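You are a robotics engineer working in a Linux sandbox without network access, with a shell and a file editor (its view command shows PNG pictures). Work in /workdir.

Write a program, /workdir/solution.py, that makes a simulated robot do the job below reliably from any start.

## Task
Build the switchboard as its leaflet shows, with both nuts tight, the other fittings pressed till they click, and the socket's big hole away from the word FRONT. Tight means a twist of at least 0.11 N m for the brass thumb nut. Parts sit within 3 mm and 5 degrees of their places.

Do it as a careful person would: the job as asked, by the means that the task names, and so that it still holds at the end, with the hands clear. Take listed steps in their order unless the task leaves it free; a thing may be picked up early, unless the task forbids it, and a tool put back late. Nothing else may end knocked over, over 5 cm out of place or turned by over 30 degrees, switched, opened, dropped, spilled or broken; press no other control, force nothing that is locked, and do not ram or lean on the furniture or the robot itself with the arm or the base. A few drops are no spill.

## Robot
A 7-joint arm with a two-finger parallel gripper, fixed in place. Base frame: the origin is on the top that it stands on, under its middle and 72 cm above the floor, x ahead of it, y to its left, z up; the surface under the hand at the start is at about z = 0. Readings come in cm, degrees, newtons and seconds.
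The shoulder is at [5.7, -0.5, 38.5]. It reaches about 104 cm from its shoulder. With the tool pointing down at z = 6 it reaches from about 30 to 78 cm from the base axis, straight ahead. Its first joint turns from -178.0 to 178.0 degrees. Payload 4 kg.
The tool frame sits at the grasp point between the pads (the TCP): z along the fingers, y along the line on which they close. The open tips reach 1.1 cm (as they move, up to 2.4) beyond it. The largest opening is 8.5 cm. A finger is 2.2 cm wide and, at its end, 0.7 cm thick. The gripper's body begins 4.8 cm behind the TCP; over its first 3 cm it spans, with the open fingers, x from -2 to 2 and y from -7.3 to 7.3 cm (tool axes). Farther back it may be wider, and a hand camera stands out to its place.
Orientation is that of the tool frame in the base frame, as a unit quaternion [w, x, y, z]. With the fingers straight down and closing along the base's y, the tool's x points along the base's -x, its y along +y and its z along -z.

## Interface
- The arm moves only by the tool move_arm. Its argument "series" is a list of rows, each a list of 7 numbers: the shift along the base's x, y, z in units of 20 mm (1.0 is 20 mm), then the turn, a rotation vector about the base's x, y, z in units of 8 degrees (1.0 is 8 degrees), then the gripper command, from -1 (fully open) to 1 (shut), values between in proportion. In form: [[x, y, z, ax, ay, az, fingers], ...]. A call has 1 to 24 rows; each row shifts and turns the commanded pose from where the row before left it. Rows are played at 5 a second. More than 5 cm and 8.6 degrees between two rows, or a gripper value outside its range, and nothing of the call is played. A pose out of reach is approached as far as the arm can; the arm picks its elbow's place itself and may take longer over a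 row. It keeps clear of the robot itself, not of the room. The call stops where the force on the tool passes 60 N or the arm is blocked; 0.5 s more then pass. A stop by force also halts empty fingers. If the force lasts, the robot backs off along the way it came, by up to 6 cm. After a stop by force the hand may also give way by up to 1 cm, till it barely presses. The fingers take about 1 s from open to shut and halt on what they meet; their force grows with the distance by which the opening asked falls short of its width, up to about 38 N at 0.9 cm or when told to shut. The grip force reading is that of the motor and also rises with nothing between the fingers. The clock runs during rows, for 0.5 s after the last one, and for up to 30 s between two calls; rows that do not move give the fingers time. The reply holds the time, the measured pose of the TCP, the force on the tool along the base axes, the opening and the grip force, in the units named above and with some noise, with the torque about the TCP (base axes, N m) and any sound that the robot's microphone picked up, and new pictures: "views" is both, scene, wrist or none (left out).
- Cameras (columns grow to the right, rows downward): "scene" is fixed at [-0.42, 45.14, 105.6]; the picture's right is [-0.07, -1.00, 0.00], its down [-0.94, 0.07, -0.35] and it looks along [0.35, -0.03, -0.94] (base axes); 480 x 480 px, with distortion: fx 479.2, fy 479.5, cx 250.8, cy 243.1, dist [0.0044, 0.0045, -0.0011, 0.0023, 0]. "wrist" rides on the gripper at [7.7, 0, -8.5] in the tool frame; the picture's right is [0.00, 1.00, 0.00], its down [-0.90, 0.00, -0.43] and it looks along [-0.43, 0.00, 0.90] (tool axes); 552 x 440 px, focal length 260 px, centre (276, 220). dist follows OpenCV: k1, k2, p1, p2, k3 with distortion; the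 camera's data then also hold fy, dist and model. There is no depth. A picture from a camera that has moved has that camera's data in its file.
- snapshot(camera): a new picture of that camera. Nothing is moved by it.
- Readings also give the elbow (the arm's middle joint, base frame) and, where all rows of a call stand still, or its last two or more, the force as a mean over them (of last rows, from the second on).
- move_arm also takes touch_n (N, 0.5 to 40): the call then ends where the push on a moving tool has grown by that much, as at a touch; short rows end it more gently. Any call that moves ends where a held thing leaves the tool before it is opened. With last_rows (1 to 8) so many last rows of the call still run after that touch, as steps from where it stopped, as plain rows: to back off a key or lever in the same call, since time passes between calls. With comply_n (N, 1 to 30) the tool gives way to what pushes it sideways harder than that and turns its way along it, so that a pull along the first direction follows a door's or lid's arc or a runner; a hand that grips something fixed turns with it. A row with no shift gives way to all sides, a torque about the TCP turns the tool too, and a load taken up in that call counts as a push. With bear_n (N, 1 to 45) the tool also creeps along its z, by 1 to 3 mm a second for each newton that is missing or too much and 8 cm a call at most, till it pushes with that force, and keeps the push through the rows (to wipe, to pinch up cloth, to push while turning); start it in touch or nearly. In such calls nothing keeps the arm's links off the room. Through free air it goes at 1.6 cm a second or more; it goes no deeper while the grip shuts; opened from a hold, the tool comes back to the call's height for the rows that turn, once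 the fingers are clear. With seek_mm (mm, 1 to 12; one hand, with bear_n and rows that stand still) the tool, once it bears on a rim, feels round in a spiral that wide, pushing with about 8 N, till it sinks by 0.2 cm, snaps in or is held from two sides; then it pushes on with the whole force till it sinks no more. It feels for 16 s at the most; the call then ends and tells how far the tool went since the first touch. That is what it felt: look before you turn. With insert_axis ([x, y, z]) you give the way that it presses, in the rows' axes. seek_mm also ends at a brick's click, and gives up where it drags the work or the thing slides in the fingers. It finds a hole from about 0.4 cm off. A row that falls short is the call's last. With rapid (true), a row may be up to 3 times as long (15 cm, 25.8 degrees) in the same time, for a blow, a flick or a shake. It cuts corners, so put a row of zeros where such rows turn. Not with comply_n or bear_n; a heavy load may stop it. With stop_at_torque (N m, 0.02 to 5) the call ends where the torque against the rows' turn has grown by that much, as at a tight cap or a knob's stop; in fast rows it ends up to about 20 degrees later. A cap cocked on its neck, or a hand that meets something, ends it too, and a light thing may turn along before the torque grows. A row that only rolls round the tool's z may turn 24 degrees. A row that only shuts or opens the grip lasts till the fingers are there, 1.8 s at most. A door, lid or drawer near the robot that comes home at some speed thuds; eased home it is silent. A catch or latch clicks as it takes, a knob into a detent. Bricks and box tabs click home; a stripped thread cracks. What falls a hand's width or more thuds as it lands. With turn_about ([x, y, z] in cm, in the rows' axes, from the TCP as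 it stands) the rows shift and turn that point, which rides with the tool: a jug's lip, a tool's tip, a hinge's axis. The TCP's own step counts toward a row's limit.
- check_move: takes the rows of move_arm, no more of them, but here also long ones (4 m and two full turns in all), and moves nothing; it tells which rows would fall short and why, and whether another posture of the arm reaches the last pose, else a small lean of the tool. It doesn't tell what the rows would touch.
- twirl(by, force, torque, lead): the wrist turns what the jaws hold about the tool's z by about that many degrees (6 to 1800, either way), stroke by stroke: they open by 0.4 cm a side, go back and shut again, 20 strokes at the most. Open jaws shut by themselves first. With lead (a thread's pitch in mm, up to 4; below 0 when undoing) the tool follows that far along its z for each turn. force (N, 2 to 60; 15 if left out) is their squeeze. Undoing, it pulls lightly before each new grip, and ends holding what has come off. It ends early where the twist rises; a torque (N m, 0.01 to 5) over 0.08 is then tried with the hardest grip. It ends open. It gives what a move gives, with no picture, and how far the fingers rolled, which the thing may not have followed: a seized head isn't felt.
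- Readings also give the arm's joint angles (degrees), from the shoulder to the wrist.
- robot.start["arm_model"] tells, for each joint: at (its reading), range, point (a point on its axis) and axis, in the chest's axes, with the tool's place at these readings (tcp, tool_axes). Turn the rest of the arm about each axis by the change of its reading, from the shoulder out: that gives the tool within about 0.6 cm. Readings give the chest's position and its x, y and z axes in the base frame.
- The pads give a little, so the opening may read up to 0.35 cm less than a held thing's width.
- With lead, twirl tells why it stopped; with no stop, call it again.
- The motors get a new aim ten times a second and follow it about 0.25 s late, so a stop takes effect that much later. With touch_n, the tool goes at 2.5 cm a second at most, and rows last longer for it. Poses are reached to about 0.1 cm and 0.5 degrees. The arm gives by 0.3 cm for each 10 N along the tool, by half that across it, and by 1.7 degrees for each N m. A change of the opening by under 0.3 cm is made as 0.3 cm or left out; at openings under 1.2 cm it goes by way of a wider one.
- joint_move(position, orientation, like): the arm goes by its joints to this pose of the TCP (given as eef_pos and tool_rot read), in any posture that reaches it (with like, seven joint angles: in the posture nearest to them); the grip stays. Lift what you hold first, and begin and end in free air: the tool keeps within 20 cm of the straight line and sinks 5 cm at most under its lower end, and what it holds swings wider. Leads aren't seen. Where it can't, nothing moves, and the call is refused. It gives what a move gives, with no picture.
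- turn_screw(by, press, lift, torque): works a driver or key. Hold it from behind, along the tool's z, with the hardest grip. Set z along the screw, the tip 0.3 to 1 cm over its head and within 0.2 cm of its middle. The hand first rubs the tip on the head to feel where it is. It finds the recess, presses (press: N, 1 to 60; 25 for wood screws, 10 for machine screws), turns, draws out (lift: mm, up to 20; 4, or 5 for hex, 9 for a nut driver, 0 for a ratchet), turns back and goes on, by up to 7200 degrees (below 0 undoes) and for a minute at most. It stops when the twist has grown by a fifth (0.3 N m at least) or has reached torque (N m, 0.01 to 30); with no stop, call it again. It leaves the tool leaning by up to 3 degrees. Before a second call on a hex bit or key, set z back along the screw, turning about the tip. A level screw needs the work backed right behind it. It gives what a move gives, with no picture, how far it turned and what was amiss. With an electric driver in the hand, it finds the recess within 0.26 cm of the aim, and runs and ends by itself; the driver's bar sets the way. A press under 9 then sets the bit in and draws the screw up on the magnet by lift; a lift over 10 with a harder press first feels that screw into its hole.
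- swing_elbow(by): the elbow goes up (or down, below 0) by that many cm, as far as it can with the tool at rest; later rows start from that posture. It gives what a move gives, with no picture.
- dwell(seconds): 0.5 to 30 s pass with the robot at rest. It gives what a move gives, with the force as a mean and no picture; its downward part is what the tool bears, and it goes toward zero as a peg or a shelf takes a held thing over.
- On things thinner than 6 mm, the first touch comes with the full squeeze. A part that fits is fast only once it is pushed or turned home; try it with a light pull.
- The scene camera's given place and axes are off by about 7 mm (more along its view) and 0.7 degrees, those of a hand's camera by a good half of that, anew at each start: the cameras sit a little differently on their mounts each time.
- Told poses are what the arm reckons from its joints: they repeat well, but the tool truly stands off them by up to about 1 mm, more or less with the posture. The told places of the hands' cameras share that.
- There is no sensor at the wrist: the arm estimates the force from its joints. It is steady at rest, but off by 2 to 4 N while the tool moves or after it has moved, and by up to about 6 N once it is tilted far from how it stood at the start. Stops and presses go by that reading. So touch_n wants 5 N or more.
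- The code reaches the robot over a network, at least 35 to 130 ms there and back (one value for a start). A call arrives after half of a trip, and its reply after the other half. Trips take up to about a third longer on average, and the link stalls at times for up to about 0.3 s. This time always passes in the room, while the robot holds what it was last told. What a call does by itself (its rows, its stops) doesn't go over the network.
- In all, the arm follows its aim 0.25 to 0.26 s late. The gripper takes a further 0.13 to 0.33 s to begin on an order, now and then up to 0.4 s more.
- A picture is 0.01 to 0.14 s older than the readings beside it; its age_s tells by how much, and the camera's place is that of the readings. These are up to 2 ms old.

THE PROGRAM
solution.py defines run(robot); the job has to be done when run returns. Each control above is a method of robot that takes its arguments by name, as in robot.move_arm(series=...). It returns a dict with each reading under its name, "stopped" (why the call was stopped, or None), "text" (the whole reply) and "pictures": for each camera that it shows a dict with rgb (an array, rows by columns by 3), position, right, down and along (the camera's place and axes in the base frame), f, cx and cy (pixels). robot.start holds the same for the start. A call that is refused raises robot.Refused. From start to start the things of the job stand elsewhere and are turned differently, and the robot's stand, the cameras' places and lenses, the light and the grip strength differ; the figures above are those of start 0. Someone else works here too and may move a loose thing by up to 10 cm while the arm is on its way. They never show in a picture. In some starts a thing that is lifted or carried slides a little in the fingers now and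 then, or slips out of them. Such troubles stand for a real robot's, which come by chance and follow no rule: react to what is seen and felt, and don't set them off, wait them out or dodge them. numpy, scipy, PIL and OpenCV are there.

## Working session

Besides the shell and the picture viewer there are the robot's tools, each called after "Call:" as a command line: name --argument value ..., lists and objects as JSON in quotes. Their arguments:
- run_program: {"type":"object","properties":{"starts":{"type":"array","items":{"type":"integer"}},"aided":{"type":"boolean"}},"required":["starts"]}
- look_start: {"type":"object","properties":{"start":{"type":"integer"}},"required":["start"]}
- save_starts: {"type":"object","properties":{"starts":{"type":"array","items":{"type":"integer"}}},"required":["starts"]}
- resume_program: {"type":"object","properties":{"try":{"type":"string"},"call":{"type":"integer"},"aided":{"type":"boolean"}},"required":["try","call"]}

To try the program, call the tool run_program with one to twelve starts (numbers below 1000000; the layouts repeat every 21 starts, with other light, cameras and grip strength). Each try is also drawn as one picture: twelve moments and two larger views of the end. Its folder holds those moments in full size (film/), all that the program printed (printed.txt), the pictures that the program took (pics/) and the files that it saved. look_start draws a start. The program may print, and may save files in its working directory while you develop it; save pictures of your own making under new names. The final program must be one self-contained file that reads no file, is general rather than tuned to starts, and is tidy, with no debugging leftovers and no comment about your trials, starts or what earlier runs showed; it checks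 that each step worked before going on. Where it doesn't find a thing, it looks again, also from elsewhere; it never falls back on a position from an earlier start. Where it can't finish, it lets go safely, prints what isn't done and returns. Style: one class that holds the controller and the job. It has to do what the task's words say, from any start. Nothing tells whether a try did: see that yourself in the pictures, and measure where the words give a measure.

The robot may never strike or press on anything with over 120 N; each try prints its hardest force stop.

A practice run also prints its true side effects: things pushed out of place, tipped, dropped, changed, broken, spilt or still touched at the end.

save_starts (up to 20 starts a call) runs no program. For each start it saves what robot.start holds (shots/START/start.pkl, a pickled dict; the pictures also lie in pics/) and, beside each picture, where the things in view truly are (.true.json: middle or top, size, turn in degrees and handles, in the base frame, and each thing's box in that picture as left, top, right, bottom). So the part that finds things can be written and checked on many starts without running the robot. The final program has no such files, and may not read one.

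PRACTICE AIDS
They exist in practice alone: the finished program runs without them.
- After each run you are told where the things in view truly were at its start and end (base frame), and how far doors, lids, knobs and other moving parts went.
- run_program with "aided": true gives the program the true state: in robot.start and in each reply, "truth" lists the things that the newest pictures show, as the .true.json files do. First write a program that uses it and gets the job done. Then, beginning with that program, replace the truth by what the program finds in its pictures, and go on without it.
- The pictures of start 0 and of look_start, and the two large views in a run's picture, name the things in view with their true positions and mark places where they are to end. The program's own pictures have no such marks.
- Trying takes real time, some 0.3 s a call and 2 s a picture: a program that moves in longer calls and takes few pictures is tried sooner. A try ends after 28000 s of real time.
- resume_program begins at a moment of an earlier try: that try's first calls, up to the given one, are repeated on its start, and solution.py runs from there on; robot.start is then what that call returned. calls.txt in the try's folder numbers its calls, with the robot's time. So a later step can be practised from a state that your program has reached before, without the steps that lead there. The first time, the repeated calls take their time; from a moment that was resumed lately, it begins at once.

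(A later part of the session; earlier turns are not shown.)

Call:
run_program --starts '[148,149,150,151,152,153,154,155,156,157,158,159]' --aided false

```text
start 148: the program ran to its end; ended at 1107 s after 405 calls; force stops 0; side effects: none; picture: runs/034_start148/film.png
truly, at the start (base frame, cm): switchboard base middle [31.2, 30.1, 3.7], turned -88.0 degrees; grid frame middle [18.8, 30.1, 0.4], turned -99.0 degrees; terminal block middle [35.2, 50.9, 0.8], turned -46.0 degrees; brass thumb nut middle [19.1, 47.8, 0.5], turned 103.0 degrees; rocker module middle [14.1, 62.2, 1.1], turned 131.0 degrees; rocker module middle [26.2, 50.7, 1.1], turned -45.0 degrees; rocker module middle [23.5, 6.4, 1.1], turned 26.0 degrees; fan regulator module middle [44.6, 68.6, 2.3], turned 3.0 degrees; red indicator module middle [44.3, 10.2, 1.1], turned 114.0 degrees; socket module middle [28.2, 60.4, 1.8], turned -177.0 degrees; black charger module middle [17.1, 71.0, 1.1], turned -7.0 degrees; cover plate middle [40.8, 30.0, 0.7], turned -90.0 degrees; regulator knob middle [31.4, 77.4, 0.8], turned -52.0 degrees; switchboard leaflet middle [56.0, 37.2, 13.3], turned -91.0 degrees
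truly, at the end (base frame, cm): switchboard base middle [31.5, 30.0, 3.7], turned -89.0 degrees; grid frame middle [31.5, 30.0, 6.0], turned -89.0 degrees; rocker module middle [31.4, 37.1, 6.2], turned 91.0 degrees; rocker module middle [31.3, 39.4, 6.2], turned -89.0 degrees; rocker module middle [31.4, 34.7, 6.2], turned -89.0 degrees; fan regulator module middle [31.5, 31.2, 6.5], turned 91.0 degrees; red indicator module middle [31.6, 27.7, 6.1], turned 91.0 degrees; socket module middle [31.6, 24.2, 6.0], turned -89.0 degrees; black charger module middle [31.7, 20.6, 6.0], turned -89.0 degrees; cover plate middle [31.5, 30.0, 7.1], turned -89.0 degrees; regulator knob middle [31.5, 31.2, 8.6], turned -85.0 degrees; switchboard leaflet middle [56.0, 37.2, 13.3], turned -91.0 degrees; steel thumb nut middle [34.8, -1.5, 0.5], turned -90.0 degrees; steel thumb nut middle [28.8, -1.5, 0.5], turned -90.0 degrees
Setback: the rocker slipped out of the fingers.
The switchboard is built.

start 149: the program ran to its end; ended at 3367 s after 1359 calls; force stops 0; side effects: none; picture: runs/034_start149/film.png
truly, at the start (base frame, cm): switchboard base middle [29.7, 32.5, 3.7], turned -89.0 degrees; grid frame middle [15.8, 30.6, 0.4], turned -102.0 degrees; terminal block middle [33.5, 60.7, 0.8], turned 175.0 degrees; brass thumb nut middle [24.6, 59.5, 0.5], turned -93.0 degrees; brass thumb nut middle [33.6, 2.7, 0.5], turned 40.0 degrees; rocker module middle [15.1, 62.0, 1.1], turned -56.0 degrees; rocker module middle [33.0, 75.2, 1.1], turned 49.0 degrees; rocker module middle [51.0, 7.3, 1.1], turned 25.0 degrees; fan regulator module middle [11.9, 73.1, 2.3], turned 11.0 degrees; red indicator module middle [40.1, 9.7, 1.1], turned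 39.0 degrees; socket module middle [17.9, 50.9, 1.8], turned 142.0 degrees; black charger module middle [25.1, 65.3, 1.1], turned -90.0 degrees; cover plate middle [41.6, 28.8, 0.7], turned -90.0 degrees; regulator knob middle [42.7, 74.6, 0.8], turned -69.0 degrees; switchboard leaflet middle [56.7, 40.4, 13.3], turned -88.0 degrees
truly, at the end (base frame, cm): switchboard base middle [29.6, 32.4, 3.7], turned -89.0 degrees; grid frame middle [29.6, 32.4, 6.0], turned -88.0 degrees; rocker module middle [29.4, 39.4, 6.2], turned -88.0 degrees; rocker module middle [29.4, 37.1, 6.2], turned 92.0 degrees; rocker module middle [29.3, 41.8, 6.2], turned -88.0 degrees; fan regulator module middle [29.6, 33.5, 6.5], turned -88.0 degrees; red indicator module middle [29.7, 30.0, 6.1], turned -88.0 degrees; socket module middle [29.8, 26.5, 6.0], turned -88.0 degrees; black charger module middle [29.9, 23.0, 6.0], turned -88.0 degrees; cover plate middle [29.6, 32.4, 7.1], turned -88.0 degrees; regulator knob middle [44.9, 53.4, 1.4], turned 169.0 degrees; switchboard leaflet middle [56.7, 40.4, 13.3], turned -88.0 degrees; steel thumb nut middle [34.8, -1.5, 0.5], turned -90.0 degrees; steel thumb nut middle [28.8, -1.5, 0.5], turned -90.0 degrees; ball top middle [38.8, -7.2, 1.6], turned -90.0 degrees
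Setback: the knob slipped out of the fingers.
Setback: the knob is not in sight.
Setback: the knob is not in sight.
Setback: the knob is not in sight.
Setback: the knob is not in sight.
Setback: the knob is not in sight.
Setback: the knob is not in sight.
Setback: the knob is not in sight.
Not fitted: knob.

start 150: the program ran to its end; ended at 1026 s after 362 calls; force stops 0; side effects: none; picture: runs/034_start150/film.png
truly, at the start (base frame, cm): switchboard base middle [30.2, 28.1, 3.7], turned -90.0 degrees; grid frame middle [18.2, 28.4, 0.4], turned -85.0 degrees; terminal block middle [28.8, 75.6, 0.8], turned -150.0 degrees; brass thumb nut middle [32.0, 47.3, 0.5], turned 43.0 degrees; brass thumb nut middle [18.0, 9.3, 0.5], turned -58.0 degrees; rocker module middle [13.4, 69.2, 1.1], turned 38.0 degrees; rocker module middle [15.4, 48.8, 1.1], turned 73.0 degrees; rocker module middle [30.3, 5.5, 1.1], turned -99.0 degrees; fan regulator module middle [22.1, 60.5, 2.3], turned -80.0 degrees; red indicator module middle [37.0, 8.0, 1.1], turned -84.0 degrees; socket module middle [36.5, 60.2, 1.8], turned -97.0 degrees; black charger module middle [31.6, 52.9, 1.1], turned 81.0 degrees; cover plate middle [40.5, 32.4, 0.7], turned -90.0 degrees; regulator knob middle [29.7, 66.1, 0.8], turned -108.0 degrees; switchboard leaflet middle [55.6, 38.7, 13.3], turned -92.0 degrees
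truly, at the end (base frame, cm): switchboard base middle [30.3, 28.1, 3.7], turned -90.0 degrees; grid frame middle [30.2, 28.1, 6.0], turned -90.0 degrees; rocker module middle [30.2, 32.8, 6.2], turned -90.0 degrees; rocker module middle [30.2, 35.2, 6.2], turned -90.0 degrees; rocker module middle [30.2, 37.5, 6.2], turned -90.0 degrees; fan regulator module middle [30.2, 29.3, 6.5], turned -90.0 degrees; red indicator module middle [30.2, 25.8, 6.1], turned -90.0 degrees; socket module middle [30.2, 22.3, 6.0], turned -90.0 degrees; black charger module middle [30.2, 18.7, 6.0], turned -90.0 degrees; cover plate middle [30.2, 28.1, 7.1], turned -90.0 degrees; regulator knob middle [30.2, 29.3, 8.6], turned -136.0 degrees; switchboard leaflet middle [55.6, 38.7, 13.3], turned -92.0 degrees; steel thumb nut middle [34.8, -1.5, 0.5], turned -90.0 degrees; steel thumb nut middle [28.8, -1.5, 0.5], turned -90.0 degrees
The switchboard is built.

start 151: the program ran to its end; ended at 1079 s after 369 calls; force stops 0; side effects: none; picture: runs/034_start151/film.png
truly, at the start (base frame, cm): switchboard base middle [30.3, 25.0, 3.7], turned -90.0 degrees; grid frame middle [20.1, 25.2, 0.4], turned -87.0 degrees; terminal block middle [38.3, 55.9, 0.8], turned -68.0 degrees; brass thumb nut middle [26.8, 46.4, 0.5], turned -20.0 degrees; brass thumb nut middle [30.2, 4.9, 0.5], turned 171.0 degrees; rocker module middle [21.0, 47.8, 1.1], turned 34.0 degrees; rocker module middle [23.7, 72.2, 1.1], turned -38.0 degrees; rocker module middle [52.4, 5.2, 1.1], turned -97.0 degrees; fan regulator module middle [47.4, 59.4, 2.3], turned 67.0 degrees; red indicator module middle [41.5, 10.8, 1.1], turned 74.0 degrees; socket module middle [19.1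, 57.6, 1.8], turned 124.0 degrees; black charger module middle [14.9, 67.7, 1.1], turned 29.0 degrees; cover plate middle [39.8, 32.0, 0.7], turned -87.0 degrees; regulator knob middle [10.7, 32.4, 0.8], turned -99.0 degrees; switchboard leaflet middle [58.2, 32.1, 13.3], turned -90.0 degrees; steel thumb nut middle [34.8, -6.5, 0.5], turned -90.0 degrees
truly, at the end (base frame, cm): switchboard base middle [30.2, 25.1, 3.7], turned -90.0 degrees; grid frame middle [30.2, 25.1, 6.0], turned -90.0 degrees; rocker module middle [30.2, 34.5, 6.2], turned -90.0 degrees; rocker module middle [30.2, 32.1, 6.2], turned -90.0 degrees; rocker module middle [30.2, 29.8, 6.2], turned -90.0 degrees; fan regulator module middle [30.2, 26.3, 6.5], turned 90.0 degrees; red indicator module middle [30.2, 22.7, 6.1], turned -90.0 degrees; socket module middle [30.2, 19.2, 6.0], turned -90.0 degrees; black charger module middle [30.2, 15.7, 6.0], turned -90.0 degrees; cover plate middle [30.2, 25.1, 7.1], turned -90.0 degrees; regulator knob middle [30.2, 26.3, 8.6], turned -159.0 degrees; switchboard leaflet middle [58.2, 32.1, 13.3], turned -90.0 degrees
The switchboard is built.

start 152: the program ran to its end; ended at 1034 s after 368 calls; force stops 0; side effects: none; picture: runs/034_start152/film.png
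truly, at the start (base frame, cm): switchboard base middle [30.3, 40.0, 3.7], turned -90.0 degrees; grid frame middle [20.7, 42.8, 0.4], turned -90.0 degrees; terminal block middle [39.7, 57.9, 0.8], turned -126.0 degrees; brass thumb nut middle [11.2, 51.8, 0.5], turned 169.0 degrees; brass thumb nut middle [10.9, 27.3, 0.5], turned -76.0 degrees; rocker module middle [19.9, 64.8, 1.1], turned 78.0 degrees; rocker module middle [15.4, 73.6, 1.1], turned 92.0 degrees; rocker module middle [40.0, 11.0, 1.1], turned 168.0 degrees; fan regulator module middle [7.9, 41.2, 2.3], turned -150.0 degrees; red indicator module middle [32.8, 16.9, 1.1], turned -134.0 degrees; socket module middle [34.7, 76.2, 1.8], turned -118.0 degrees; black charger module middle [30.9, 68.3, 1.1], turned -164.0 degrees; cover plate middle [43.2, 35.2, 0.7], turned -89.0 degrees; regulator knob middle [20.3, 81.2, 0.8], turned 85.0 degrees
truly, at the end (base frame, cm): switchboard base middle [30.3, 40.0, 3.7], turned -90.0 degrees; grid frame middle [30.3, 40.0, 6.0], turned -90.0 degrees; rocker module middle [30.3, 44.7, 6.2], turned -90.0 degrees; rocker module middle [30.3, 47.0, 6.2], turned 90.0 degrees; rocker module middle [30.3, 49.4, 6.2], turned -90.0 degrees; fan regulator module middle [30.3, 41.2, 6.5], turned -90.0 degrees; red indicator module middle [30.3, 37.6, 6.1], turned -90.0 degrees; socket module middle [30.3, 34.1, 6.0], turned -90.0 degrees; black charger module middle [30.3, 30.6, 6.0], turned -90.0 degrees; cover plate middle [30.3, 40.0, 7.1], turned -90.0 degrees; regulator knob middle [30.3, 41.2, 8.6], turned 56.0 degrees; switchboard leaflet middle [57.9, 51.5, 13.3], turned -90.0 degrees; steel thumb nut middle [28.8, 8.5, 0.5], turned -90.0 degrees; steel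 thumb nut middle [34.8, 8.5, 0.5], turned -90.0 degrees; shaft sleeve middle [30.8, 2.5, 1.7], turned -90.0 degrees; dust washer middle [22.3, 3.5, 0.6], turned -90.0 degrees
The switchboard is built.

start 153: the program ran to its end; ended at 1072 s after 359 calls; force stops 0; side effects: none; picture: runs/034_start153/film.png
truly, at the start (base frame, cm): switchboard base middle [26.0, 28.6, 3.7], turned -93.0 degrees; grid frame middle [14.0, 26.7, 0.4], turned -90.0 degrees; terminal block middle [3.1, 56.3, 0.8], turned 2.0 degrees; brass thumb nut middle [10.0, 45.2, 0.5], turned -76.0 degrees; brass thumb nut middle [19.9, 4.2, 0.5], turned -17.0 degrees; rocker module middle [23.4, 62.1, 1.1], turned -165.0 degrees; rocker module middle [31.6, 72.9, 1.1], turned 179.0 degrees; rocker module middle [51.9, 13.9, 1.1], turned -18.0 degrees; fan regulator module middle [25.8, 54.2, 2.3], turned 160.0 degrees; red indicator module middle [31.9, 8.6, 1.1], turned -84.0 degrees; socket module middle [33.0, 56.7, 1.8], turned -96.0 degrees; black charger module middle [5.1, 37.6, 1.1], turned -134.0 degrees; cover plate middle [35.8, 30.0, 0.7], turned -90.0 degrees; regulator knob middle [25.2, 68.9, 0.8], turned -60.0 degrees; switchboard leaflet middle [51.8, 47.2, 13.3], turned -86.0 degrees
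truly, at the end (base frame, cm): switchboard base middle [26.2, 28.3, 3.7], turned -92.0 degrees; grid frame middle [26.2, 28.4, 6.0], turned -92.0 degrees; rocker module middle [26.4, 35.4, 6.2], turned -93.0 degrees; rocker module middle [26.3, 33.1, 6.2], turned 87.0 degrees; rocker module middle [26.5, 37.8, 6.2], turned -93.0 degrees; fan regulator module middle [26.2, 29.6, 6.5], turned 87.0 degrees; red indicator module middle [26.1, 26.0, 6.1], turned 87.0 degrees; socket module middle [25.9, 22.5, 6.0], turned -92.0 degrees; black charger module middle [25.8, 19.0, 6.0], turned -92.0 degrees; cover plate middle [26.2, 28.4, 7.1], turned -92.0 degrees; regulator knob middle [26.2, 29.6, 8.6], turned -92.0 degrees; switchboard leaflet middle [51.8, 47.2, 13.3], turned -86.0 degrees
The switchboard is built.

start 154: the program ran to its end; ended at 1023 s after 369 calls; force stops 0; side effects: none; picture: runs/034_start154/film.png
truly, at the start (base frame, cm): switchboard base middle [30.2, -25.7, 3.7], turned 178.0 degrees; grid frame middle [31.2, -15.5, 0.4], turned 179.0 degrees; terminal block middle [68.6, -38.9, 0.8], turned 50.0 degrees; brass thumb nut middle [57.1, -21.8, 0.5], turned 88.0 degrees; brass thumb nut middle [9.8, -15.5, 0.5], turned 153.0 degrees; rocker module middle [29.8, -2.5, 1.1], turned -25.0 degrees; rocker module middle [51.5, -28.5, 1.1], turned -122.0 degrees; fan regulator module middle [72.3, -15.2, 2.3], turned -52.0 degrees; socket module middle [60.5, -11.0, 1.8], turned 62.0 degrees; black charger module middle [59.6, -36.3, 1.1], turned -173.0 degrees; cover plate middle [29.5, -36.9, 0.7], turned -177.0 degrees; regulator knob middle [62.9, -24.6, 0.8], turned -153.0 degrees
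truly, at the end (base frame, cm): switchboard base middle [30.2, -25.7, 3.7], turned 178.0 degrees; grid frame middle [30.2, -25.7, 6.0], turned 178.0 degrees; rocker module middle [34.9, -25.9, 6.2], turned 178.0 degrees; rocker module middle [37.3, -26.0, 6.2], turned 178.0 degrees; rocker module middle [39.6, -26.1, 6.2], turned -2.0 degrees; fan regulator module middle [31.4, -25.8, 6.5], turned -2.0 degrees; red indicator module middle [27.9, -25.6, 6.1], turned -2.0 degrees; socket module middle [24.4, -25.5, 6.0], turned 178.0 degrees; black charger module middle [20.8, -25.4, 6.0], turned 178.0 degrees; cover plate middle [30.2, -25.7, 7.1], turned 178.0 degrees; regulator knob middle [31.4, -25.8, 8.6], turned 176.0 degrees; switchboard leaflet middle [39.3, -52.1, 13.3], turned -180.0 degrees
The switchboard is built.

start 155: the program ran to its end; ended at 1208 s after 416 calls; force stops 0; side effects: none; picture: runs/034_start155/film.png
truly, at the start (base frame, cm): switchboard base middle [30.5, 37.5, 3.7], turned -93.0 degrees; grid frame middle [16.6, 35.4, 0.4], turned -85.0 degrees; terminal block middle [20.6, 64.3, 0.8], turned -62.0 degrees; brass thumb nut middle [23.3, 57.0, 0.5], turned 17.0 degrees; brass thumb nut middle [24.0, 13.8, 0.5], turned -105.0 degrees; rocker module middle [22.2, 76.0, 1.1], turned 110.0 degrees; rocker module middle [30.7, 68.3, 1.1], turned -75.0 degrees; rocker module middle [37.1, 9.3, 1.1], turned -30.0 degrees; fan regulator module middle [40.0, 56.4, 2.3], turned -109.0 degrees; red indicator module middle [51.5, 12.6, 1.1], turned -63.0 degrees; socket module middle [39.0, 65.1, 1.8], turned -72.0 degrees; black charger module middle [16.9, 54.0, 1.1], turned -14.0 degrees; cover plate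 middle [41.5, 36.3, 0.7], turned -89.0 degrees; regulator knob middle [52.4, 70.2, 0.8], turned -18.0 degrees
truly, at the end (base frame, cm): switchboard base middle [30.5, 37.6, 3.7], turned -93.0 degrees; grid frame middle [30.5, 37.5, 6.0], turned -93.0 degrees; rocker module middle [30.8, 42.2, 6.2], turned 87.0 degrees; rocker module middle [30.9, 44.6, 6.2], turned -94.0 degrees; rocker module middle [31.1, 46.9, 6.2], turned 86.0 degrees; fan regulator module middle [30.6, 38.7, 6.5], turned -93.0 degrees; red indicator module middle [30.4, 35.2, 6.1], turned -93.0 degrees; socket module middle [30.2, 31.7, 6.0], turned -93.0 degrees; black charger module middle [30.0, 28.1, 6.0], turned -94.0 degrees; cover plate middle [30.5, 37.5, 7.1], turned -93.0 degrees; regulator knob middle [28.6, 38.2, 8.6], turned -152.0 degrees; switchboard leaflet middle [57.1, 40.2, 13.3], turned -88.0 degrees; steel thumb nut middle [28.8, 3.5, 0.5], turned -90.0 degrees; steel thumb nut middle [34.8, 3.5, 0.5], turned -90.0 degrees
Setback: the cover slipped out of the fingers.
Setback: the knob slipped out of the fingers.
In place, but no click was heard: knob.

start 156: the program ran to its end; ended at 1120 s after 398 calls; force stops 0; side effects: none; picture: runs/034_start156/film.png
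truly, at the start (base frame, cm): switchboard base middle [24.9, 38.4, 3.7], turned -89.0 degrees; grid frame middle [15.3, 35.0, 0.4], turned -90.0 degrees; terminal block middle [7.6, 29.4, 0.8], turned -140.0 degrees; brass thumb nut middle [24.2, 64.3, 0.5], turned -173.0 degrees; brass thumb nut middle [26.3, 18.3, 0.5], turned -33.0 degrees; rocker module middle [35.0, 84.7, 1.1], turned 30.0 degrees; rocker module middle [24.5, 75.0, 1.1], turned -1.0 degrees; rocker module middle [36.2, 14.3, 1.1], turned 71.0 degrees; fan regulator module middle [34.4, 62.6, 2.3], turned 80.0 degrees; red indicator module middle [38.2, 5.2, 1.1], turned 87.0 degrees; socket module middle [7.4, 65.1, 1.8], turned -150.0 degrees; black charger module middle [5.8, 55.8, 1.1], turned 58.0 degrees; cover plate middle [37.7, 41.9, 0.7], turned -92.0 degrees; regulator knob middle [4.9, 43.2, 0.8], turned 174.0 degrees; switchboard leaflet middle [53.3, 35.2, 13.3], turned -90.0 degrees
truly, at the end (base frame, cm): switchboard base middle [24.9, 38.4, 3.7], turned -89.0 degrees; grid frame middle [25.0, 38.4, 6.0], turned -89.0 degrees; rocker module middle [24.8, 43.1, 6.2], turned 91.0 degrees; rocker module middle [24.8, 45.4, 6.2], turned -89.0 degrees; rocker module middle [24.7, 47.8, 6.2], turned 92.0 degrees; fan regulator module middle [24.9, 39.6, 6.5], turned 91.0 degrees; red indicator module middle [25.0, 36.0, 6.1], turned -88.0 degrees; socket module middle [25.1, 32.5, 6.0], turned -88.0 degrees; black charger module middle [25.2, 29.0, 6.0], turned -89.0 degrees; cover plate middle [25.0, 38.4, 7.1], turned -88.0 degrees; regulator knob middle [24.9, 39.6, 8.6], turned 145.0 degrees; switchboard leaflet middle [53.3, 35.2, 13.3], turned -90.0 degrees; steel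 thumb nut middle [23.8, 3.5, 0.5], turned -90.0 degrees; steel thumb nut middle [29.8, 3.5, 0.5], turned -90.0 degrees
Setback: the rocker slipped out of the fingers.
Setback: the rocker slipped out of the fingers.
Setback: the rocker slipped out of the fingers.
The switchboard is built.

start 157: the program ran to its end; ended at 1087 s after 390 calls; force stops 0; side effects: none; picture: runs/034_start157/film.png
truly, at the start (base frame, cm): switchboard base middle [31.6, 25.3, 3.7], turned -88.0 degrees; grid frame middle [20.2, 28.2, 0.4], turned -90.0 degrees; terminal block middle [32.1, 68.7, 0.8], turned -77.0 degrees; brass thumb nut middle [23.1, 45.6, 0.5], turned -73.0 degrees; brass thumb nut middle [27.7, 4.2, 0.5], turned -75.0 degrees; rocker module middle [27.0, 65.2, 1.1], turned -84.0 degrees; rocker module middle [39.2, 56.4, 1.1], turned -50.0 degrees; rocker module middle [16.9, 8.9, 1.1], turned -43.0 degrees; fan regulator module middle [17.2, 46.3, 2.3], turned -90.0 degrees; red indicator module middle [43.8, 1.5, 1.1], turned -17.0 degrees; socket module middle [47.6, 59.6, 1.8], turned 141.0 degrees; black charger module middle [26.8, 52.5, 1.1], turned 75.0 degrees; cover plate middle [42.1, 28.2, 0.7], turned -88.0 degrees; regulator knob middle [42.1, 71.0, 0.8], turned -179.0 degrees; switchboard leaflet middle [56.9, 32.0, 13.3], turned -90.0 degrees
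truly, at the end (base frame, cm): switchboard base middle [31.8, 25.1, 3.7], turned -89.0 degrees; grid frame middle [31.8, 25.1, 6.0], turned -88.0 degrees; rocker module middle [31.6, 29.8, 6.2], turned -88.0 degrees; rocker module middle [31.6, 32.1, 6.2], turned -88.0 degrees; rocker module middle [31.5, 34.5, 6.2], turned -89.0 degrees; fan regulator module middle [31.7, 26.3, 6.5], turned -88.0 degrees; red indicator module middle [31.8, 22.8, 6.1], turned -88.0 degrees; socket module middle [31.9, 19.2, 6.0], turned -88.0 degrees; black charger module middle [32.0, 15.7, 6.0], turned -88.0 degrees; cover plate middle [31.8, 25.1, 7.1], turned -89.0 degrees; regulator knob middle [31.7, 26.3, 8.6], turned 124.0 degrees; switchboard leaflet middle [56.9, 32.0, 13.3], turned -90.0 degrees
Setback: the nut slipped out of the fingers.
The switchboard is built.

start 158: the program ran to its end; ended at 1294 s after 474 calls; force stops 0; side effects: none; picture: runs/034_start158/film.png
truly, at the start (base frame, cm): switchboard base middle [30.2, 35.1, 3.7], turned -87.0 degrees; grid frame middle [19.8, 33.9, 0.4], turned -93.0 degrees; terminal block middle [11.3, 54.0, 0.8], turned -177.0 degrees; brass thumb nut middle [22.5, 54.9, 0.5], turned 176.0 degrees; brass thumb nut middle [13.2, 22.7, 0.5], turned -95.0 degrees; rocker module middle [16.5, 61.0, 1.1], turned 0.0 degrees; rocker module middle [13.8, 73.8, 1.1], turned -80.0 degrees; rocker module middle [32.9, 13.9, 1.1], turned 44.0 degrees; fan regulator module middle [42.5, 75.8, 2.3], turned 60.0 degrees; red indicator module middle [48.6, 10.1, 1.1], turned 71.0 degrees; socket module middle [39.6, 62.1, 1.8], turned -49.0 degrees; black charger module middle [31.9, 59.0, 1.1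], turned -100.0 degrees; cover plate middle [40.9, 32.7, 0.7], turned -92.0 degrees; regulator knob middle [13.0, 37.9, 0.8], turned 105.0 degrees; switchboard leaflet middle [57.5, 46.4, 13.3], turned -90.0 degrees; steel thumb nut middle [34.8, 3.5, 0.5], turned -90.0 degrees
truly, at the end (base frame, cm): switchboard base middle [30.2, 35.1, 3.7], turned -87.0 degrees; grid frame middle [30.2, 35.1, 6.0], turned -87.0 degrees; terminal block middle [30.2, 35.1, 2.4], turned 93.0 degrees; brass thumb nut middle [29.6, 47.5, 6.9], turned -39.0 degrees; brass thumb nut middle [14.5, 49.1, 0.5], turned 162.0 degrees; rocker module middle [16.5, 61.0, 1.1], turned 0.0 degrees; rocker module middle [13.8, 73.8, 1.1], turned -80.0 degrees; rocker module middle [32.9, 13.9, 1.1], turned 44.0 degrees; fan regulator module middle [42.5, 75.8, 2.3], turned 60.0 degrees; red indicator module middle [48.6, 10.1, 1.1], turned 71.0 degrees; socket module middle [39.6, 62.1, 1.8], turned -49.0 degrees; black charger module middle [31.9, 59.0, 1.1], turned -100.0 degrees; cover plate middle [40.9, 32.7, 0.7], turned -92.0 degrees; regulator knob middle [13.0, 37.9, 0.8], turned 105.0 degrees
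Setback: the nut is not fast.
Setback: the nut does not run down its stud.
Setback: the nut does not go in.
Setback: the nut could not be lined up.
Setback: the nut could not be lined up.
Setback: the nut does not go in.
Setback: the nut could not be lined up.
Setback: the nut does not go in.
Not fitted: nut, nut, rocker, rocker, rocker, regulator, indicator, socket, charger, cover, knob.

start 159: the program ran to its end; ended at 1097 s after 383 calls; force stops 0; side effects: none; picture: runs/034_start159/film.png
truly, at the start (base frame, cm): switchboard base middle [30.5, 3.7, 3.7], turned -88.0 degrees; grid frame middle [20.5, 6.1, 0.4], turned -94.0 degrees; terminal block middle [17.5, 28.2, 0.8], turned 5.0 degrees; brass thumb nut middle [30.5, 24.4, 0.5], turned -90.0 degrees; brass thumb nut middle [16.8, -15.3, 0.5], turned -99.0 degrees; rocker module middle [19.9, 35.5, 1.1], turned -63.0 degrees; rocker module middle [35.4, 47.7, 1.1], turned 108.0 degrees; rocker module middle [39.6, -17.6, 1.1], turned -158.0 degrees; fan regulator module middle [8.3, 34.9, 2.3], turned -111.0 degrees; red indicator module middle [20.5, -22.1, 1.1], turned 83.0 degrees; socket module middle [51.0, 39.3, 1.8], turned 127.0 degrees; black charger module middle [45.7, 50.3, 1.1], turned 111.0 degrees; cover plate middle [40.2, 6.9, 0.7], turned -89.0 degrees; regulator knob middle [25.2, 23.9, 0.8], turned -62.0 degrees; switchboard leaflet middle [56.3, 5.9, 13.3], turned -92.0 degrees
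truly, at the end (base frame, cm): switchboard base middle [30.6, 3.6, 3.7], turned -88.0 degrees; grid frame middle [30.6, 3.6, 6.0], turned -88.0 degrees; rocker module middle [30.3, 10.6, 6.2], turned -88.0 degrees; rocker module middle [30.4, 8.3, 6.2], turned -88.0 degrees; rocker module middle [30.2, 13.0, 6.1], turned -88.0 degrees; fan regulator module middle [30.6, 4.8, 6.5], turned -88.0 degrees; red indicator module middle [30.7, 1.2, 6.1], turned 92.0 degrees; socket module middle [30.8, -2.3, 6.0], turned -88.0 degrees; black charger module middle [31.0, -5.8, 6.0], turned 92.0 degrees; cover plate middle [30.6, 3.6, 7.1], turned -88.0 degrees; regulator knob middle [30.6, 4.8, 8.6], turned -93.0 degrees; switchboard leaflet middle [56.3, 5.9, 13.3], turned -92.0 degrees; steel thumb nut middle [34.8, -26.5, 0.5], turned -90.0 degrees
Setback: the rocker slipped out of the fingers.
The switchboard is built.
```

```bash
cd /workdir && ls runs/034_start149 runs/034_start149/pics | head -30 && ls runs/034_start149/pics | wc -l && cat tracer.py && cat tr.py pn.py pv.py && grep -n "left the tool\|thud" runs/034_start149/calls.txt | head
```

```text
runs/034_start149:
calls.txt
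film
film.png
pics
printed.txt
solution.py

runs/034_start149/pics:
000_scene.json
000_scene.png
000_wrist.json
000_wrist.png
002_wrist.json
002_wrist.png
003_wrist.json
003_wrist.png
005_wrist.json
005_wrist.png
006_wrist.json
006_wrist.png
008_wrist.json
008_wrist.png
009_wrist.json
009_wrist.png
010_wrist.json
010_wrist.png
012_wrist.json
012_wrist.png
015_wrist.json
528

# ----- development tracing (not part of the final program)
import pickle as _pickle, time as _time, traceback as _tb
np.set_printoptions(precision=2, suppress=True, linewidth=200)
_STD = ('t:', 'eef_pos', 'tool_rot', 'ft_force', 'mean force', 'moment', 'grip_width', 'finger_force', 'joint', 'elbow', 'chest', 'truth')
def _d(v):
    if isinstance(v, SimpleNamespace) and hasattr(v, 'kind'):
        R = v.pose[:3, :3]
        return f"{v.kind}{middle_of(v)} y{bearing(R[:, 0]) if abs(R[2, 2]) > .7 else bearing(R[:, 2]):.1f} up{R[2, 2]:.2f} ag{v.agreement:.2f} tr{v.trust:.2f}"
    if isinstance(v, SimpleNamespace) and hasattr(v, 'skew'):
        return f"grasp{polar(v.tool[None])[0].round(0)} fin{int(v.final)} p{v.pitch} sk{v.skew} w{v.width:.1f} c{v.cost:.0f}"
    if isinstance(v, np.ndarray) and v.shape == (4, 4): return f"P{v[:3, 3]}{polar(v[None])[0, 3:].round(0)}"
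    if isinstance(v, SimpleNamespace): return 'pic'
    if isinstance(v, list): return f'[{len(v)}]'
    return str(v)
class _Robot:
    def __init__(s, robot, out):
        s.r, s.start, s.Refused, s.n, s.out, s.log = robot, robot.start, robot.Refused, 0, out, []
    def __getattr__(s, name):
        def f(**k):
            o = getattr(s.r, name)(**k); s.n += 1
            s.log.append((name, k, {a: ({c: {d: e for d, e in p.items() if d != 'rgb'} for c, p in b.items()} if a == 'pictures' else b) for a, b in o.items()}))
            extra = ' | '.join(l for l in o['text'].split('\n') if not l.startswith(_STD))
            if name == 'check_move':
                if 'every row' not in extra: s.out(f'  #{s.n} check {extra[:230]}')
            elif name == 'swing_elbow': s.out(f"  #{s.n} swing q{np.round(o['joint angles']).astype(int)}")
            elif extra or set(k) - {'series', 'views'}:
                s.out(f"  #{s.n} {name[:5]} {dict((a, b) for a, b in k.items() if a in ('touch_n', 'seek_mm'))} z{o['eef_pos'][2]} F{o['ft_force']} w{o['grip_width']} {extra.replace('the commanded pose now lies on the row', '')[:200]}")
            return o
        return f
class Traced(SwitchboardBuilder):
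    def __init__(s, robot):
        s.lines = []; s.depth = 0
        super().__init__(_Robot(robot, s.say))
    def say(s, text): s.lines.append(text)
    def dump(s):
        open('trace.txt', 'w').write('\n'.join(s.lines) + '\n'); _pickle.dump(s.robot.log, open('calls.pkl', 'wb'))
def _wrap(name, extra=None):
    inner = getattr(SwitchboardBuilder, name)
    def f(s, *a, **k):
        if name == 'plan_grasp' and s.held: return inner(s, *a, **k)
        if name == 'complete' and not a[2]: s.say(f'===== {a[:2]} t={s.reply["t"]}')
        try: r = inner(s, *a, **k)
        except RuntimeError as e:
            if not hasattr(e, 'told'): s.say(f'!! #{s.robot.n} t{s.reply["t"]:.0f} {name}: {e}'); e.told = 1
            raise
        s.say(f'#{s.robot.n} t{s.reply["t"]:.0f} {name}({", ".join(map(_d, a)) if name not in ("plan_grasp", "take", "insert", "press_home", "recognise", "travel") else ""}) -> {_d(r)} {extra(s, *a) if extra else ""}')
        if name == 'complete': s.dump()
        return r
    setattr(Traced, name, f)
def _hold(s, *a):
    h = s.grasp.hold; return f'{h[:3, 3]} rot{np.degrees(h[:3, 2] * [1, 1, 0])}'
for _n, _e in dict(complete=None, plan_grasp=None, recognise=None, take=lambda s, *a: f"w{s.reply['grip_width']} " + (_hold(s) if s.held else ''),
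                   plan_set_down=None, search=None, comb_assembly=None, find_assembly=None, tighten=None, press_home=None,
                   settle=lambda s, g: f'err{(s.tool - g)[:3, 3]}{turn_between(g, s.tool)}',
                   insert=lambda s, k, seat: f'left{(s.tool - seat)[:3, 3]}', press=None,
                   measure_hold=lambda s, *a: _hold(s) + f' {_d(s.held)}',
                   follow_assembly=lambda s, *a: _d(s.base) + (' ' + _d(s.grid) if s.grid else ''),
                   calibrate=lambda s, *a: f'{s.lens[:3, 3]} {turn_between(np.eye(4), s.lens)}',
                   take_stock=lambda s, *a: '\n    ' + '\n    '.join([_d(p) for p in s.loose] + ['hint ' + _d(p) for p in s.hints[:6]])).items():
    _wrap(_n, _e)
ATTEMPTS = 5
def run(robot):
    b = Traced(robot); _pickle.dump(robot.start, open('start.pkl', 'wb'))
    b.steps = [s for s in b.steps if not ONLY or s[0] in ONLY]
    if ONLY:
        b.missing = lambda kind: sum(st[0] in family_of(kind) for st in b.steps + [s for s in LEAFLET if s[0] not in ONLY]) - sum(p.kind in family_of(kind) for p in b.loose)
    try: b.build()
    except Exception: print(_tb.format_exc()[-1500:]); b.say(_tb.format_exc())
    print('t', b.reply['t'], 'calls', b.robot.n); b.dump()
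_pc, _why = posture_cost, []
def posture_cost(joints, path, distances):
    c = _pc(joints, path, distances)
    if c >= 50:
        A, P = postures(joints, path); E = np.array([P[:, 2] + (P[:, 4] - P[:, 2]) * k for k in (0, .25, .5)]); r = np.minimum(room_at(E, distances, []), E[..., 2]).min(0) - 6
        _why.append(f'c{c:.0f} max{np.abs(A).max(0).astype(int)} end{A[-1].astype(int)} room{r.min():.0f}@{r.argmin()}/{len(r)} elbow{P[r.argmin(), 2].round()}')
    return c
SwitchboardBuilder.routes.__globals__['posture_cost'] = posture_cost
def _tr(s, *a):
    r = f"{_d(a[0])} q{np.round(s.reply['joint angles']).astype(int)} {_why[0] if _why else ''}"; _why.clear(); return r
_wrap('travel', _tr); _wrap('unwind', lambda s: f"q{np.round(s.reply['joint angles']).astype(int)}")
if DROPS:
    _move = SwitchboardBuilder.move
    def _dropping(s, path, step=4.9, rest=0, look=False, **guards):
        if not hasattr(s, 'rng'): s.rng, s.dropped = np.random.default_rng(int(s.robot.start['pictures']['wrist']['rgb'].sum())), set()
        if s.held and not np.isscalar(step) and len(s.steps) not in s.dropped and s.held.kind in DROPS and (look or s.rng.random() < .15):
            s.dropped.add(len(s.steps))
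            rows = s.rows_to(list(path), step); n = len(rows)
            i = int(n * s.rng.uniform(.02, 1) ** .7); rows = [list(r) for r in rows[:i + 3]] + [[0.] * 7] * 2
            for j in range(i, len(rows)): rows[j] = rows[j][:6] + [float(max(-1, 1 - 2 * (s.grasp.width + 1.5) / OPEN))]
            part = s.held
            for j in range(0, len(rows), 24):
                try: s.call('move_arm', series=rows[j:j + 24])
                except RuntimeError: break
            s.aim = s.tool; s.lost, s.held = part, None
            s.say(f'DROP {part.kind} row {i}/{n} at {apply(inv(s.base.pose), middle_of(part))}')
            raise RuntimeError(f'test drop of the {part.kind}')
        return _move(s, path, step, rest, look, **guards)
    Traced.move = _dropping
    _persist = SwitchboardBuilder.persist
    def _skipping(s, task, *a):
        global ATTEMPTS
        ATTEMPTS = 3; ok = _persist(s, task, *a)
        if not ok and a: print('FAILED', a); s.say(f'FAILED {a}'); s.lost = None; return a[0] not in ('grid', 'regulator')
        return ok
    Traced.persist = _skipping
import pickle,sys
# tr.py RUN name from to : truth of a thing over calls
L=pickle.load(open(f'runs/{sys.argv[1]}/calls.pkl','rb')); last=None
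for i,(n,k,o) in enumerate(L,1):
    if int(sys.argv[3])<=i<=int(sys.argv[4]) and o.get('truth'):
        T=[(t['centre'],t['yaw'],t.get('tilt')) for t in o['truth'] if sys.argv[2] in t['name']]
        if T!=last: print(i,o.get('t'),o.get('eef_pos'),T); last=T
import pickle,sys,glob,os
# pn.py RUN call... : picture file of the last picture at or before each call
L=pickle.load(open(f'runs/{sys.argv[1]}/calls.pkl','rb')); N=sorted(glob.glob(f'runs/{sys.argv[1]}/pics/*_wrist.png'),key=lambda f:int(os.path.basename(f).split('_')[0]))[1:]
I=[i for i,(n,k,o) in enumerate(L,1) if 'wrist' in o.get('pictures',{})]
for c in sys.argv[2:]:
    c,_,crop=c.partition(':'); print(N[max(j for j,i in enumerate(I) if i<=int(c))]+_+crop)
"""pv.py RUN x y z [half] [calls...]: crops round a point from the run's pictures"""
import sys, pickle, glob, os, json, numpy as np, cv2
run = 'runs/' + sys.argv[1]; p = np.array(sys.argv[2:5], float); lo, hi = map(int, sys.argv[5:7])
L = pickle.load(open(run + '/calls.pkl', 'rb'))
names = sorted(glob.glob(run + '/pics/*_wrist.png'), key=lambda f: int(os.path.basename(f).split('_')[0]))[1:]
out = []
for n, (name, k, o) in enumerate(L, 1):
    if 'wrist' in o.get('pictures', {}):
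        f = names.pop(0); s = o['pictures']['wrist']
        if not lo <= n <= hi: continue
        d = p - s['position']; z = d @ s['along']; u, v = d @ s['right'] / z * s['f'] + s['cx'], d @ s['down'] / z * s['f'] + s['cy']
        if z > 0 and 0 < u < 552 and 0 < v < 440:
            h = 260 / z * float(sys.argv[7]) if len(sys.argv) > 7 else 260 / z * 7
            im = cv2.warpAffine(cv2.imread(f), np.array([[120 / h, 0, 120 - u * 120 / h], [0, 120 / h, 120 - v * 120 / h]]), (240, 240), flags=cv2.INTER_CUBIC)
            cv2.putText(im, f'{n} {z:.0f}', (3, 14), 0, .5, (0, 255, 0), 1); out.append(im)
out = out[:15]; out += [np.zeros_like(out[0])] * (-len(out) % 5)
cv2.imwrite('v/pv.png', np.vstack([np.hstack(out[i:i + 5]) for i in range(0, len(out), 5)]))
```

```bash
cd /workdir && cat src/a_geometry.py src/b_shapes.py src/c_robot.py
```

```text
"""Builds the switchboard as its leaflet shows.

Lengths are in cm, angles in degrees, and poses are 4 x 4 matrices in the robot's base frame.
A part's frame has its origin in the middle of its underside, x along the board (to the right as
seen from FRONT), y away from FRONT and z up.
"""
from contextlib import suppress
from functools import lru_cache
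from itertools import product
from types import SimpleNamespace

import cv2
import numpy as np
from scipy.spatial.transform import Rotation

# ---------------------------------------------------------------------------------------------
# Poses

X, Y, Z = np.eye(3)
inv = np.linalg.inv
norm = np.linalg.norm


def pose(rotation=np.eye(3), position=(0, 0, 0)):
    matrix = np.eye(4)
    matrix[:3, :3], matrix[:3, 3] = rotation, position
    return matrix


def turn(vector):
    """The rotation matrix of a rotation vector."""
    return cv2.Rodrigues(np.radians(np.asarray(vector, float)))[0]


def turns(vectors):
    return Rotation.from_rotvec(vectors, degrees=True).as_matrix()


def turn_between(start, end):
    """The rotation vector, in the outer frame, that leads from one pose to another."""
    return Rotation.from_matrix(end[:3, :3] @ start[:3, :3].T).as_rotvec(degrees=True)


def level(x, y, z=0., yaw=0.):
    return pose(turn(Z * yaw), (x, y, z))


def nudge(change):
    """The pose of three shifts and a rotation vector."""
    return pose(turn(change[3:6]), change[:3])


def shifted(frame, offset):
    return pose(frame[:3, :3], frame[:3, 3] + offset)


def apply(frame, points):
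    return np.asarray(points) @ frame[:3, :3].T + frame[:3, 3]


def bearing(vector):
    return np.degrees(np.arctan2(vector[1], vector[0]))


def wrap(angle):
    return (angle + 180) % 360 - 180


# ---------------------------------------------------------------------------------------------
# The shapes of the parts: stacks of upright prisms with a colour each

WOOD, WHITE, DARK, GREY, ORANGE, RED, BRASS, BROWN, ANY = range(9)
SLOT = 2.35
FLOOR, RIM, GRID_TOP, STUD_TOP, FACE_TOP = 1.65, 5.6, 6.4, 7.4, 7.8
STUD_X, NUT_PITCH, NUT_TURNS = 12.4, .07, 6
BODY, FACE = 2.2, 3.6


def block(length, width, bottom, top, colour, x=0., y=0.):
    corners = np.array([[-1, -1], [1, -1], [1, 1], [-1, 1]]) * [length / 2, width / 2] + [x, y]
    return SimpleNamespace(outline=corners, bottom=bottom, top=top, colour=colour)


def disc(diameter, bottom, top, colour, x=0., y=0.):
    sides = 16 if diameter > 1 else 8
    angles = (np.arange(sides) + .5) * 2 * np.pi / sides
    corners = np.c_[np.cos(angles), np.sin(angles)] * diameter / 2 / np.cos(np.pi / sides) ** .7 + [x, y]
    return SimpleNamespace(outline=corners, bottom=bottom, top=top, colour=colour)


def frame_of(length, width, window_length, window_width, bottom, top, colour):
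    rail, end = (width - window_width) / 2, (length - window_length) / 2
    return ([block(end, width, bottom, top, colour, x=side * (length - end) / 2) for side in (-1, 1)]
            + [block(window_length, rail, bottom, top, colour, y=side * (width - rail) / 2) for side in (-1, 1)])


def module(length, colour=WHITE):
    return [block(length - .43, 3.99, 0, BODY, DARK), block(length, 4.48, BODY, FACE, colour)]


def inside(points, low, high):
    return ((points[:, None] > low) & (points[:, None] < high)).all(2).any(1)


def build_shape(solids):
    """The faces, short pieces of edge and bounding boxes of a list of prisms; flat ones are marks."""
    faces, pieces, low, high = [], [], [], []
    for index, solid in enumerate(solids):
        count = len(solid.outline)
        lower, upper = (np.c_[solid.outline, np.full(count, z)] for z in (solid.bottom, solid.top))
        normals = np.cross(np.roll(upper, -1, 0) - upper, Z)
        normals /= norm(normals, axis=1, keepdims=True)
        low.append(lower.min(0))
        high.append(upper.max(0))
        edges = []
        for i, j in zip(range(count), np.roll(range(count), -1)):
            if solid.top == solid.bottom:
                edges.append((upper[i], upper[j], Z, Z, False))
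                continue
            faces.append((np.array([lower[i], lower[j], upper[j], upper[i]]), normals[i], index))
            edges += [(upper[i], upper[j], Z, normals[i], False), (lower[i], lower[j], -Z, normals[i], False),
                      (lower[j], upper[j], normals[i], normals[j], count > 4)]
        faces += [(upper, Z, index)] + [(lower, -Z, index)] * (solid.top > solid.bottom)
        for start, end, first, second, smooth in edges:
            length = norm(end - start)
            cuts = np.linspace(0, 1, 1 + int(np.ceil(length / (.8 if length < 6 else 1.5))))
            along = start + (end - start) * (cuts if count > 4 else .06 + .88 * cuts)[:, None]
            pieces += [(a, b, first, second, smooth, index) for a, b in zip(along, along[1:])]
    low, high = np.array(low), np.array(high)
    start, end, first, second, smooth, owner = map(np.array, zip(*pieces))
    boxy = np.array([len(solid.outline) == 4 for solid in solids])
    covered = [inside((start + end) / 2 + .03 * way, low[boxy], high[boxy])
               for way in (first - second, second - first, first + second)]
    keep = ~(covered[0] | covered[1]) | covered[2]
    return SimpleNamespace(
        normals=np.array([face[1] for face in faces]), face_owner=np.array([face[2] for face in faces]),
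        face_start=np.cumsum([0] + [len(face[0]) for face in faces]), low=low, high=high, boxy=boxy,
        colours=np.array([solid.colour for solid in solids]),
        start=start[keep], end=end[keep], first=first[keep], second=second[keep], smooth=smooth[keep],
        owner=owner[keep], middle=(low.min(0) + high.max(0)) / 2, size=high.max(0) - low.min(0),
        corners=np.vstack([face[0] for face in faces]))


SOLIDS = {
    'base': [block(32, 8.4, 0, 1.2, ANY), block(21.9, 4.8, 1.2, FLOOR, WHITE),
             *frame_of(28.2, 5.6, 21.9, 4.8, 1.2, RIM, WHITE),
             *[disc(.42, RIM, STUD_TOP, ANY, x=x) for x in (-STUD_X, STUD_X)]],
    'grid': [*frame_of(28, 5.5, 9 * SLOT - .24, 4.06, 0, .8, GREY),
             *[block(.24, 4.06, 0, .8, GREY, x=(bar - 4.5) * SLOT) for bar in (1, 2, 3, 5, 6, 8)],
             *[disc(.6, .8, .8, DARK, x=x) for x in (-STUD_X, STUD_X)]],
    'cover': frame_of(28.6, 5.8, 21.26, 4.68, 0, 1.3, BROWN),
    'terminal': [block(5.4, 2.2, 0, 1.5, ORANGE),
                 *[disc(.69, 1.5, 1.5, BRASS, x, y) for x in (-1.8, 0, 1.8) for y in (-.55, .55)]],
    'nut': [disc(2.08, 0, .9, BRASS), disc(.52, .9, .9, DARK)],
    'rocker': [*module(2.23), block(1.8, 3.8, FACE, 3.83, WHITE)],
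    'indicator': [*module(2.23), block(1.33, 2.74, FACE, 3.72, RED)],
    'charger': [*module(2.23, DARK), *[block(length, width, FACE, FACE, colour, y=y) for y in (-.86, .86)
                                       for length, width, colour in ((1.5, .64, ANY), (1.22, .4, DARK))]],
    'regulator': [*module(4.59), disc(.55, FACE, 4.7, ANY),
                  *[disc(.24, FACE, FACE, DARK, 1.87 * np.cos(a), 1.87 * np.sin(a)) for a in np.arange(8) * np.pi / 4]],
    'socket': [*module(4.59), disc(.72, FACE, FACE, DARK, 0, 1.1),
               *[disc(.55, FACE, FACE, DARK, x, -.7) for x in (-.95, .95)]],
    'knob': [disc(2.66, 0, 1.5, GREY)],
}
SHAPES = {kind: build_shape(solids) for kind, solids in SOLIDS.items()}
ROUND = ('nut', 'knob')
LONG = ('base', 'grid', 'cover')
NARROW = ('rocker', 'indicator', 'charger')
WIDE = ('regulator', 'socket')
SHALLOW = ('terminal', 'cover', 'knob')


def family_of(kind):
    """The kinds that look like this one unless their faces show."""
    return next((family for family in (('rocker', 'indicator'), WIDE) if kind in family), (kind,))


@lru_cache(None)
def resting(kind, tilt):
    """The pose in which a part, tilted by this rotation vector, lies on the table with its middle over the origin."""
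    frame = pose(turn(tilt))
    middle = apply(frame, SHAPES[kind].middle)
    return shifted(frame, [-middle[0], -middle[1], -apply(frame, SHAPES[kind].corners)[:, 2].min()])


# ---------------------------------------------------------------------------------------------
# The arm and the hand

SHOULDER = np.array([6., 0., 38.48])
UPPER_ARM, FOREARM, HAND = 42.08, 31.44, 30.95
OPEN = 8.53
CAMERA = np.array([7.7, 0., -8.5])
STAND = np.array([(-20., -12., 5.8), (11.3, 20.3, 8.8)])
JOINT_AXES = (Z, Y, -Z, Y, -Z, Y, -Z)
JOINT_COMFORT = np.array([(-125, -8, -110, 0, -112, -28, -168), (125, 122, 110, 146, 112, 116, 168)])
LINK_LENGTHS = (0, UPPER_ARM, 0, FOREARM, 0, HAND, 0)


def tip_reach(opening):
    """How far the finger tips lie beyond the tool frame."""
    return np.sqrt(5.75 ** 2 - (3.7 - (OPEN - opening) / 2) ** 2) - 3.3


def tool_axes(heading, pitch=0.):
    """The hand with its camera side towards a heading, its fingers lifted that way by the pitch."""
    return turn(Z * heading) @ turn(-Y * pitch) @ np.diag([1., -1., -1.])


def finger_pieces(opening):
    """Half thickness and outline (y, z in the tool frame) of a finger's pad, its back and its links."""
    y, z = opening / 2, tip_reach(opening)
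    return [(1.1, [(y, z), (y + .7, z), (y + .7, z - 3.75), (y, z - 3.75)]),
            (.8, [(y + .7, z - .4), (y + 1.3, z - 1.2), (y + 1.4, z - 3.4), (y + 2.9, z - 4.5), (y + .2, z - 4.5)]),
            (1.5, [(y + .2, z - 4.1), (y + 3.1, z - 4.6), (max(y + 3.1, 6.), -6.), (6.8, -8.5), (.7, -7.7)])]


def hand_balls(opening):
    """Balls (x, y, z, radius in the tool frame) that cover the hand; the first twelve are the fingers' ends."""
    y, z = opening / 2, tip_reach(opening)
    finger = [(.6, y + .35, z - .5, .5), (.4, y + .65, z - 1.6, .75), (.4, y + .65, z - 2.9, .75),
              (.4, y + 1.7, z - 5.4, 1.4), (.4, 5.3, -7.3, 1.6)]
    return np.array([(i * x, j * y, z, radius) for x, y, z, radius in finger for i in (-1, 1) for j in (-1, 1)]
                    + [(0, 0, -10.4, 5.6), (0, 0, -15, 3.8)] + [(0, 0, -z, 4.7) for z in (19, 23, 27, HAND)]
                    + [(8.3, 0, -9.7, 2.5)] + [(5.5, y, -15.5, 2.5) for y in (-3, 0, 3)])


def carried(tools, points):
    """Where points of the tool frame are for each of several poses."""
    return points @ tools[:, :3, :3].transpose(0, 2, 1) + tools[:, None, :3, 3]


def table_room(tools, opening):
    """How high the hand, but for the fingers' ends, stays over the table."""
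    balls = hand_balls(opening)[12:]
    return (carried(tools, balls[:, :3])[..., 2] - balls[:, 3]).min(1)


def polar(tools):
    """Poses as the wrist's azimuth and radius, the tool's height, its lean (two angles) and its twist."""
    wrist = tools[:, :3, 3] - HAND * tools[:, :3, 2] - SHOULDER
    azimuth = bearing(wrist.T)
    local = turns(np.outer(-azimuth, Z)) @ tools[:, :3, :3] @ tool_axes(0)
    twist = np.degrees(np.arctan2(local[:, 1, 0] - local[:, 0, 1], local[:, 0, 0] + local[:, 1, 1]))
    lean = Rotation.from_matrix(local @ turns(np.outer(-twist, Z))).as_rotvec(degrees=True)
    return np.c_[azimuth, norm(wrist[:, :2], axis=1), tools[:, 2, 3], lean[:, :2], twist]


def from_polar(rows):
    around = turns(np.outer(rows[:, 0], Z))
    tools = np.tile(np.eye(4), (len(rows), 1, 1))
    tools[:, :3, :3] = around @ turns(rows[:, 3:6] * [1, 1, 0]) @ turns(np.outer(rows[:, 5], Z)) @ tool_axes(0)
    tools[:, :3, 3] = SHOULDER + around[:, :, 0] * rows[:, 1:2] + HAND * tools[:, :3, 2]
    tools[:, 2, 3] = rows[:, 2]
    return tools


def forearm(tools):
    """The places of the wrist and of the raised elbow."""
    wrist = tools[:, :3, 3] - HAND * tools[:, :3, 2]
    distance = norm(wrist - SHOULDER, axis=1, keepdims=True)
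    line = (wrist - SHOULDER) / distance
    up = Z - line * line[:, 2:]
    along = np.clip((UPPER_ARM ** 2 - FOREARM ** 2 + distance ** 2) / 2 / distance, 0, UPPER_ARM)
    return wrist, SHOULDER + along * line + np.sqrt(UPPER_ARM ** 2 - along ** 2) * up / norm(up, axis=1, keepdims=True)


def droop(tools):
    """How far the hand bends down from the line of the raised forearm, in the arm's plane."""
    wrist, elbow = forearm(tools)
    side = np.cross(Z, wrist - SHOULDER)
    sine = (np.cross(wrist - elbow, tools[:, :3, 2]) * side).sum(1) / norm(side, axis=1) / FOREARM
    return np.degrees(np.arcsin(np.clip(sine, -1, 1)))


def strain(tools):
    """How awkward poses are for the arm: 0 is easy, 50 and more is out of reach."""
    wrist, elbow = forearm(tools)
    distance = norm(wrist - SHOULDER, axis=1)
    bend = np.degrees(np.arccos(np.clip(((wrist - elbow) * tools[:, :3, 2]).sum(1) / FOREARM, -1, 1)))
    azimuth, radius, *_, twist = polar(tools).T
    ahead = ((elbow - SHOULDER) * (wrist - SHOULDER))[:, :2].sum(1) / radius
    nearest = np.hypot(radius, np.maximum(np.abs(wrist[:, 2] + 1.5 - SHOULDER[2]) - 1.5, 0))
    slack = np.array([(nearest - 24.7) / 2, 72.6 - distance, (radius - 17) / 3, ahead / 3, (108 - bend) / 8,
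                      (droop(tools) + 20) / 10, (101 - np.abs(azimuth)) / 2, (160 - np.abs(twist)) / 15])
    return (np.maximum(3 - slack, 0) + 50 * (slack < 0)).sum(0) + np.abs(twist) / 60


def links(joints):
    """The places and axes of the joints at some angles, and the pose of the arm's end."""
    frame, places, axes = pose(position=SHOULDER), [], []
    for angle, axis, length in zip(joints, JOINT_AXES, LINK_LENGTHS):
        places.append(frame[:3, 3])
        axes.append(frame[:3, :3] @ axis)
        frame = frame @ pose(turn(axis * angle)) @ pose(position=Z * length)
    return np.array(places), np.array(axes), frame


def postures(joints, path):
    """The joints' angles and places along a path, for an arm that follows it by the smallest steps."""
    angles, spots = [], []
    for goal in path @ inv(path[0]) @ links(joints)[2]:
        for _ in range(2):
            places, axes, end = links(joints)
            slope = np.c_[np.cross(axes, end[:3, 3] - places) / 100, axes]
            miss = np.r_[np.degrees((goal - end)[:3, 3] / 100), turn_between(end, goal)]
            joints = joints + slope @ np.linalg.solve(slope.T @ slope + 1e-5 * np.eye(6), miss)
        angles.append(joints)
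        spots.append(places)
    return np.array(angles), np.array(spots)


def difference(start, end):
    """The distance and the angle between two poses."""
    return norm(end[:3, 3] - start[:3, 3]), norm(turn_between(start, end))


def within(start, end, distance, angle):
    return bool((np.array(difference(start, end)) <= (distance, angle)).all())


def trace(corners):
    """Poses, a row apart, along straight lines between corners in polar terms."""
    rows = [corners[:1]]
    for start, end in zip(corners, corners[1:]):
        azimuth, radius, height, *lean, twist = end - start
        sweep = np.radians(azimuth) * (max(start[1], end[1]) + norm(start[3:5]) / 2)
        count = max((norm([sweep, radius, 1.5 * height]) + norm(lean) * .3) / 4.4, norm([*lean, azimuth + twist]) / 8)
        rows.append(np.linspace(start, end, int(np.ceil(count)) + 1)[1:])
    return from_polar(np.vstack(rows))
```

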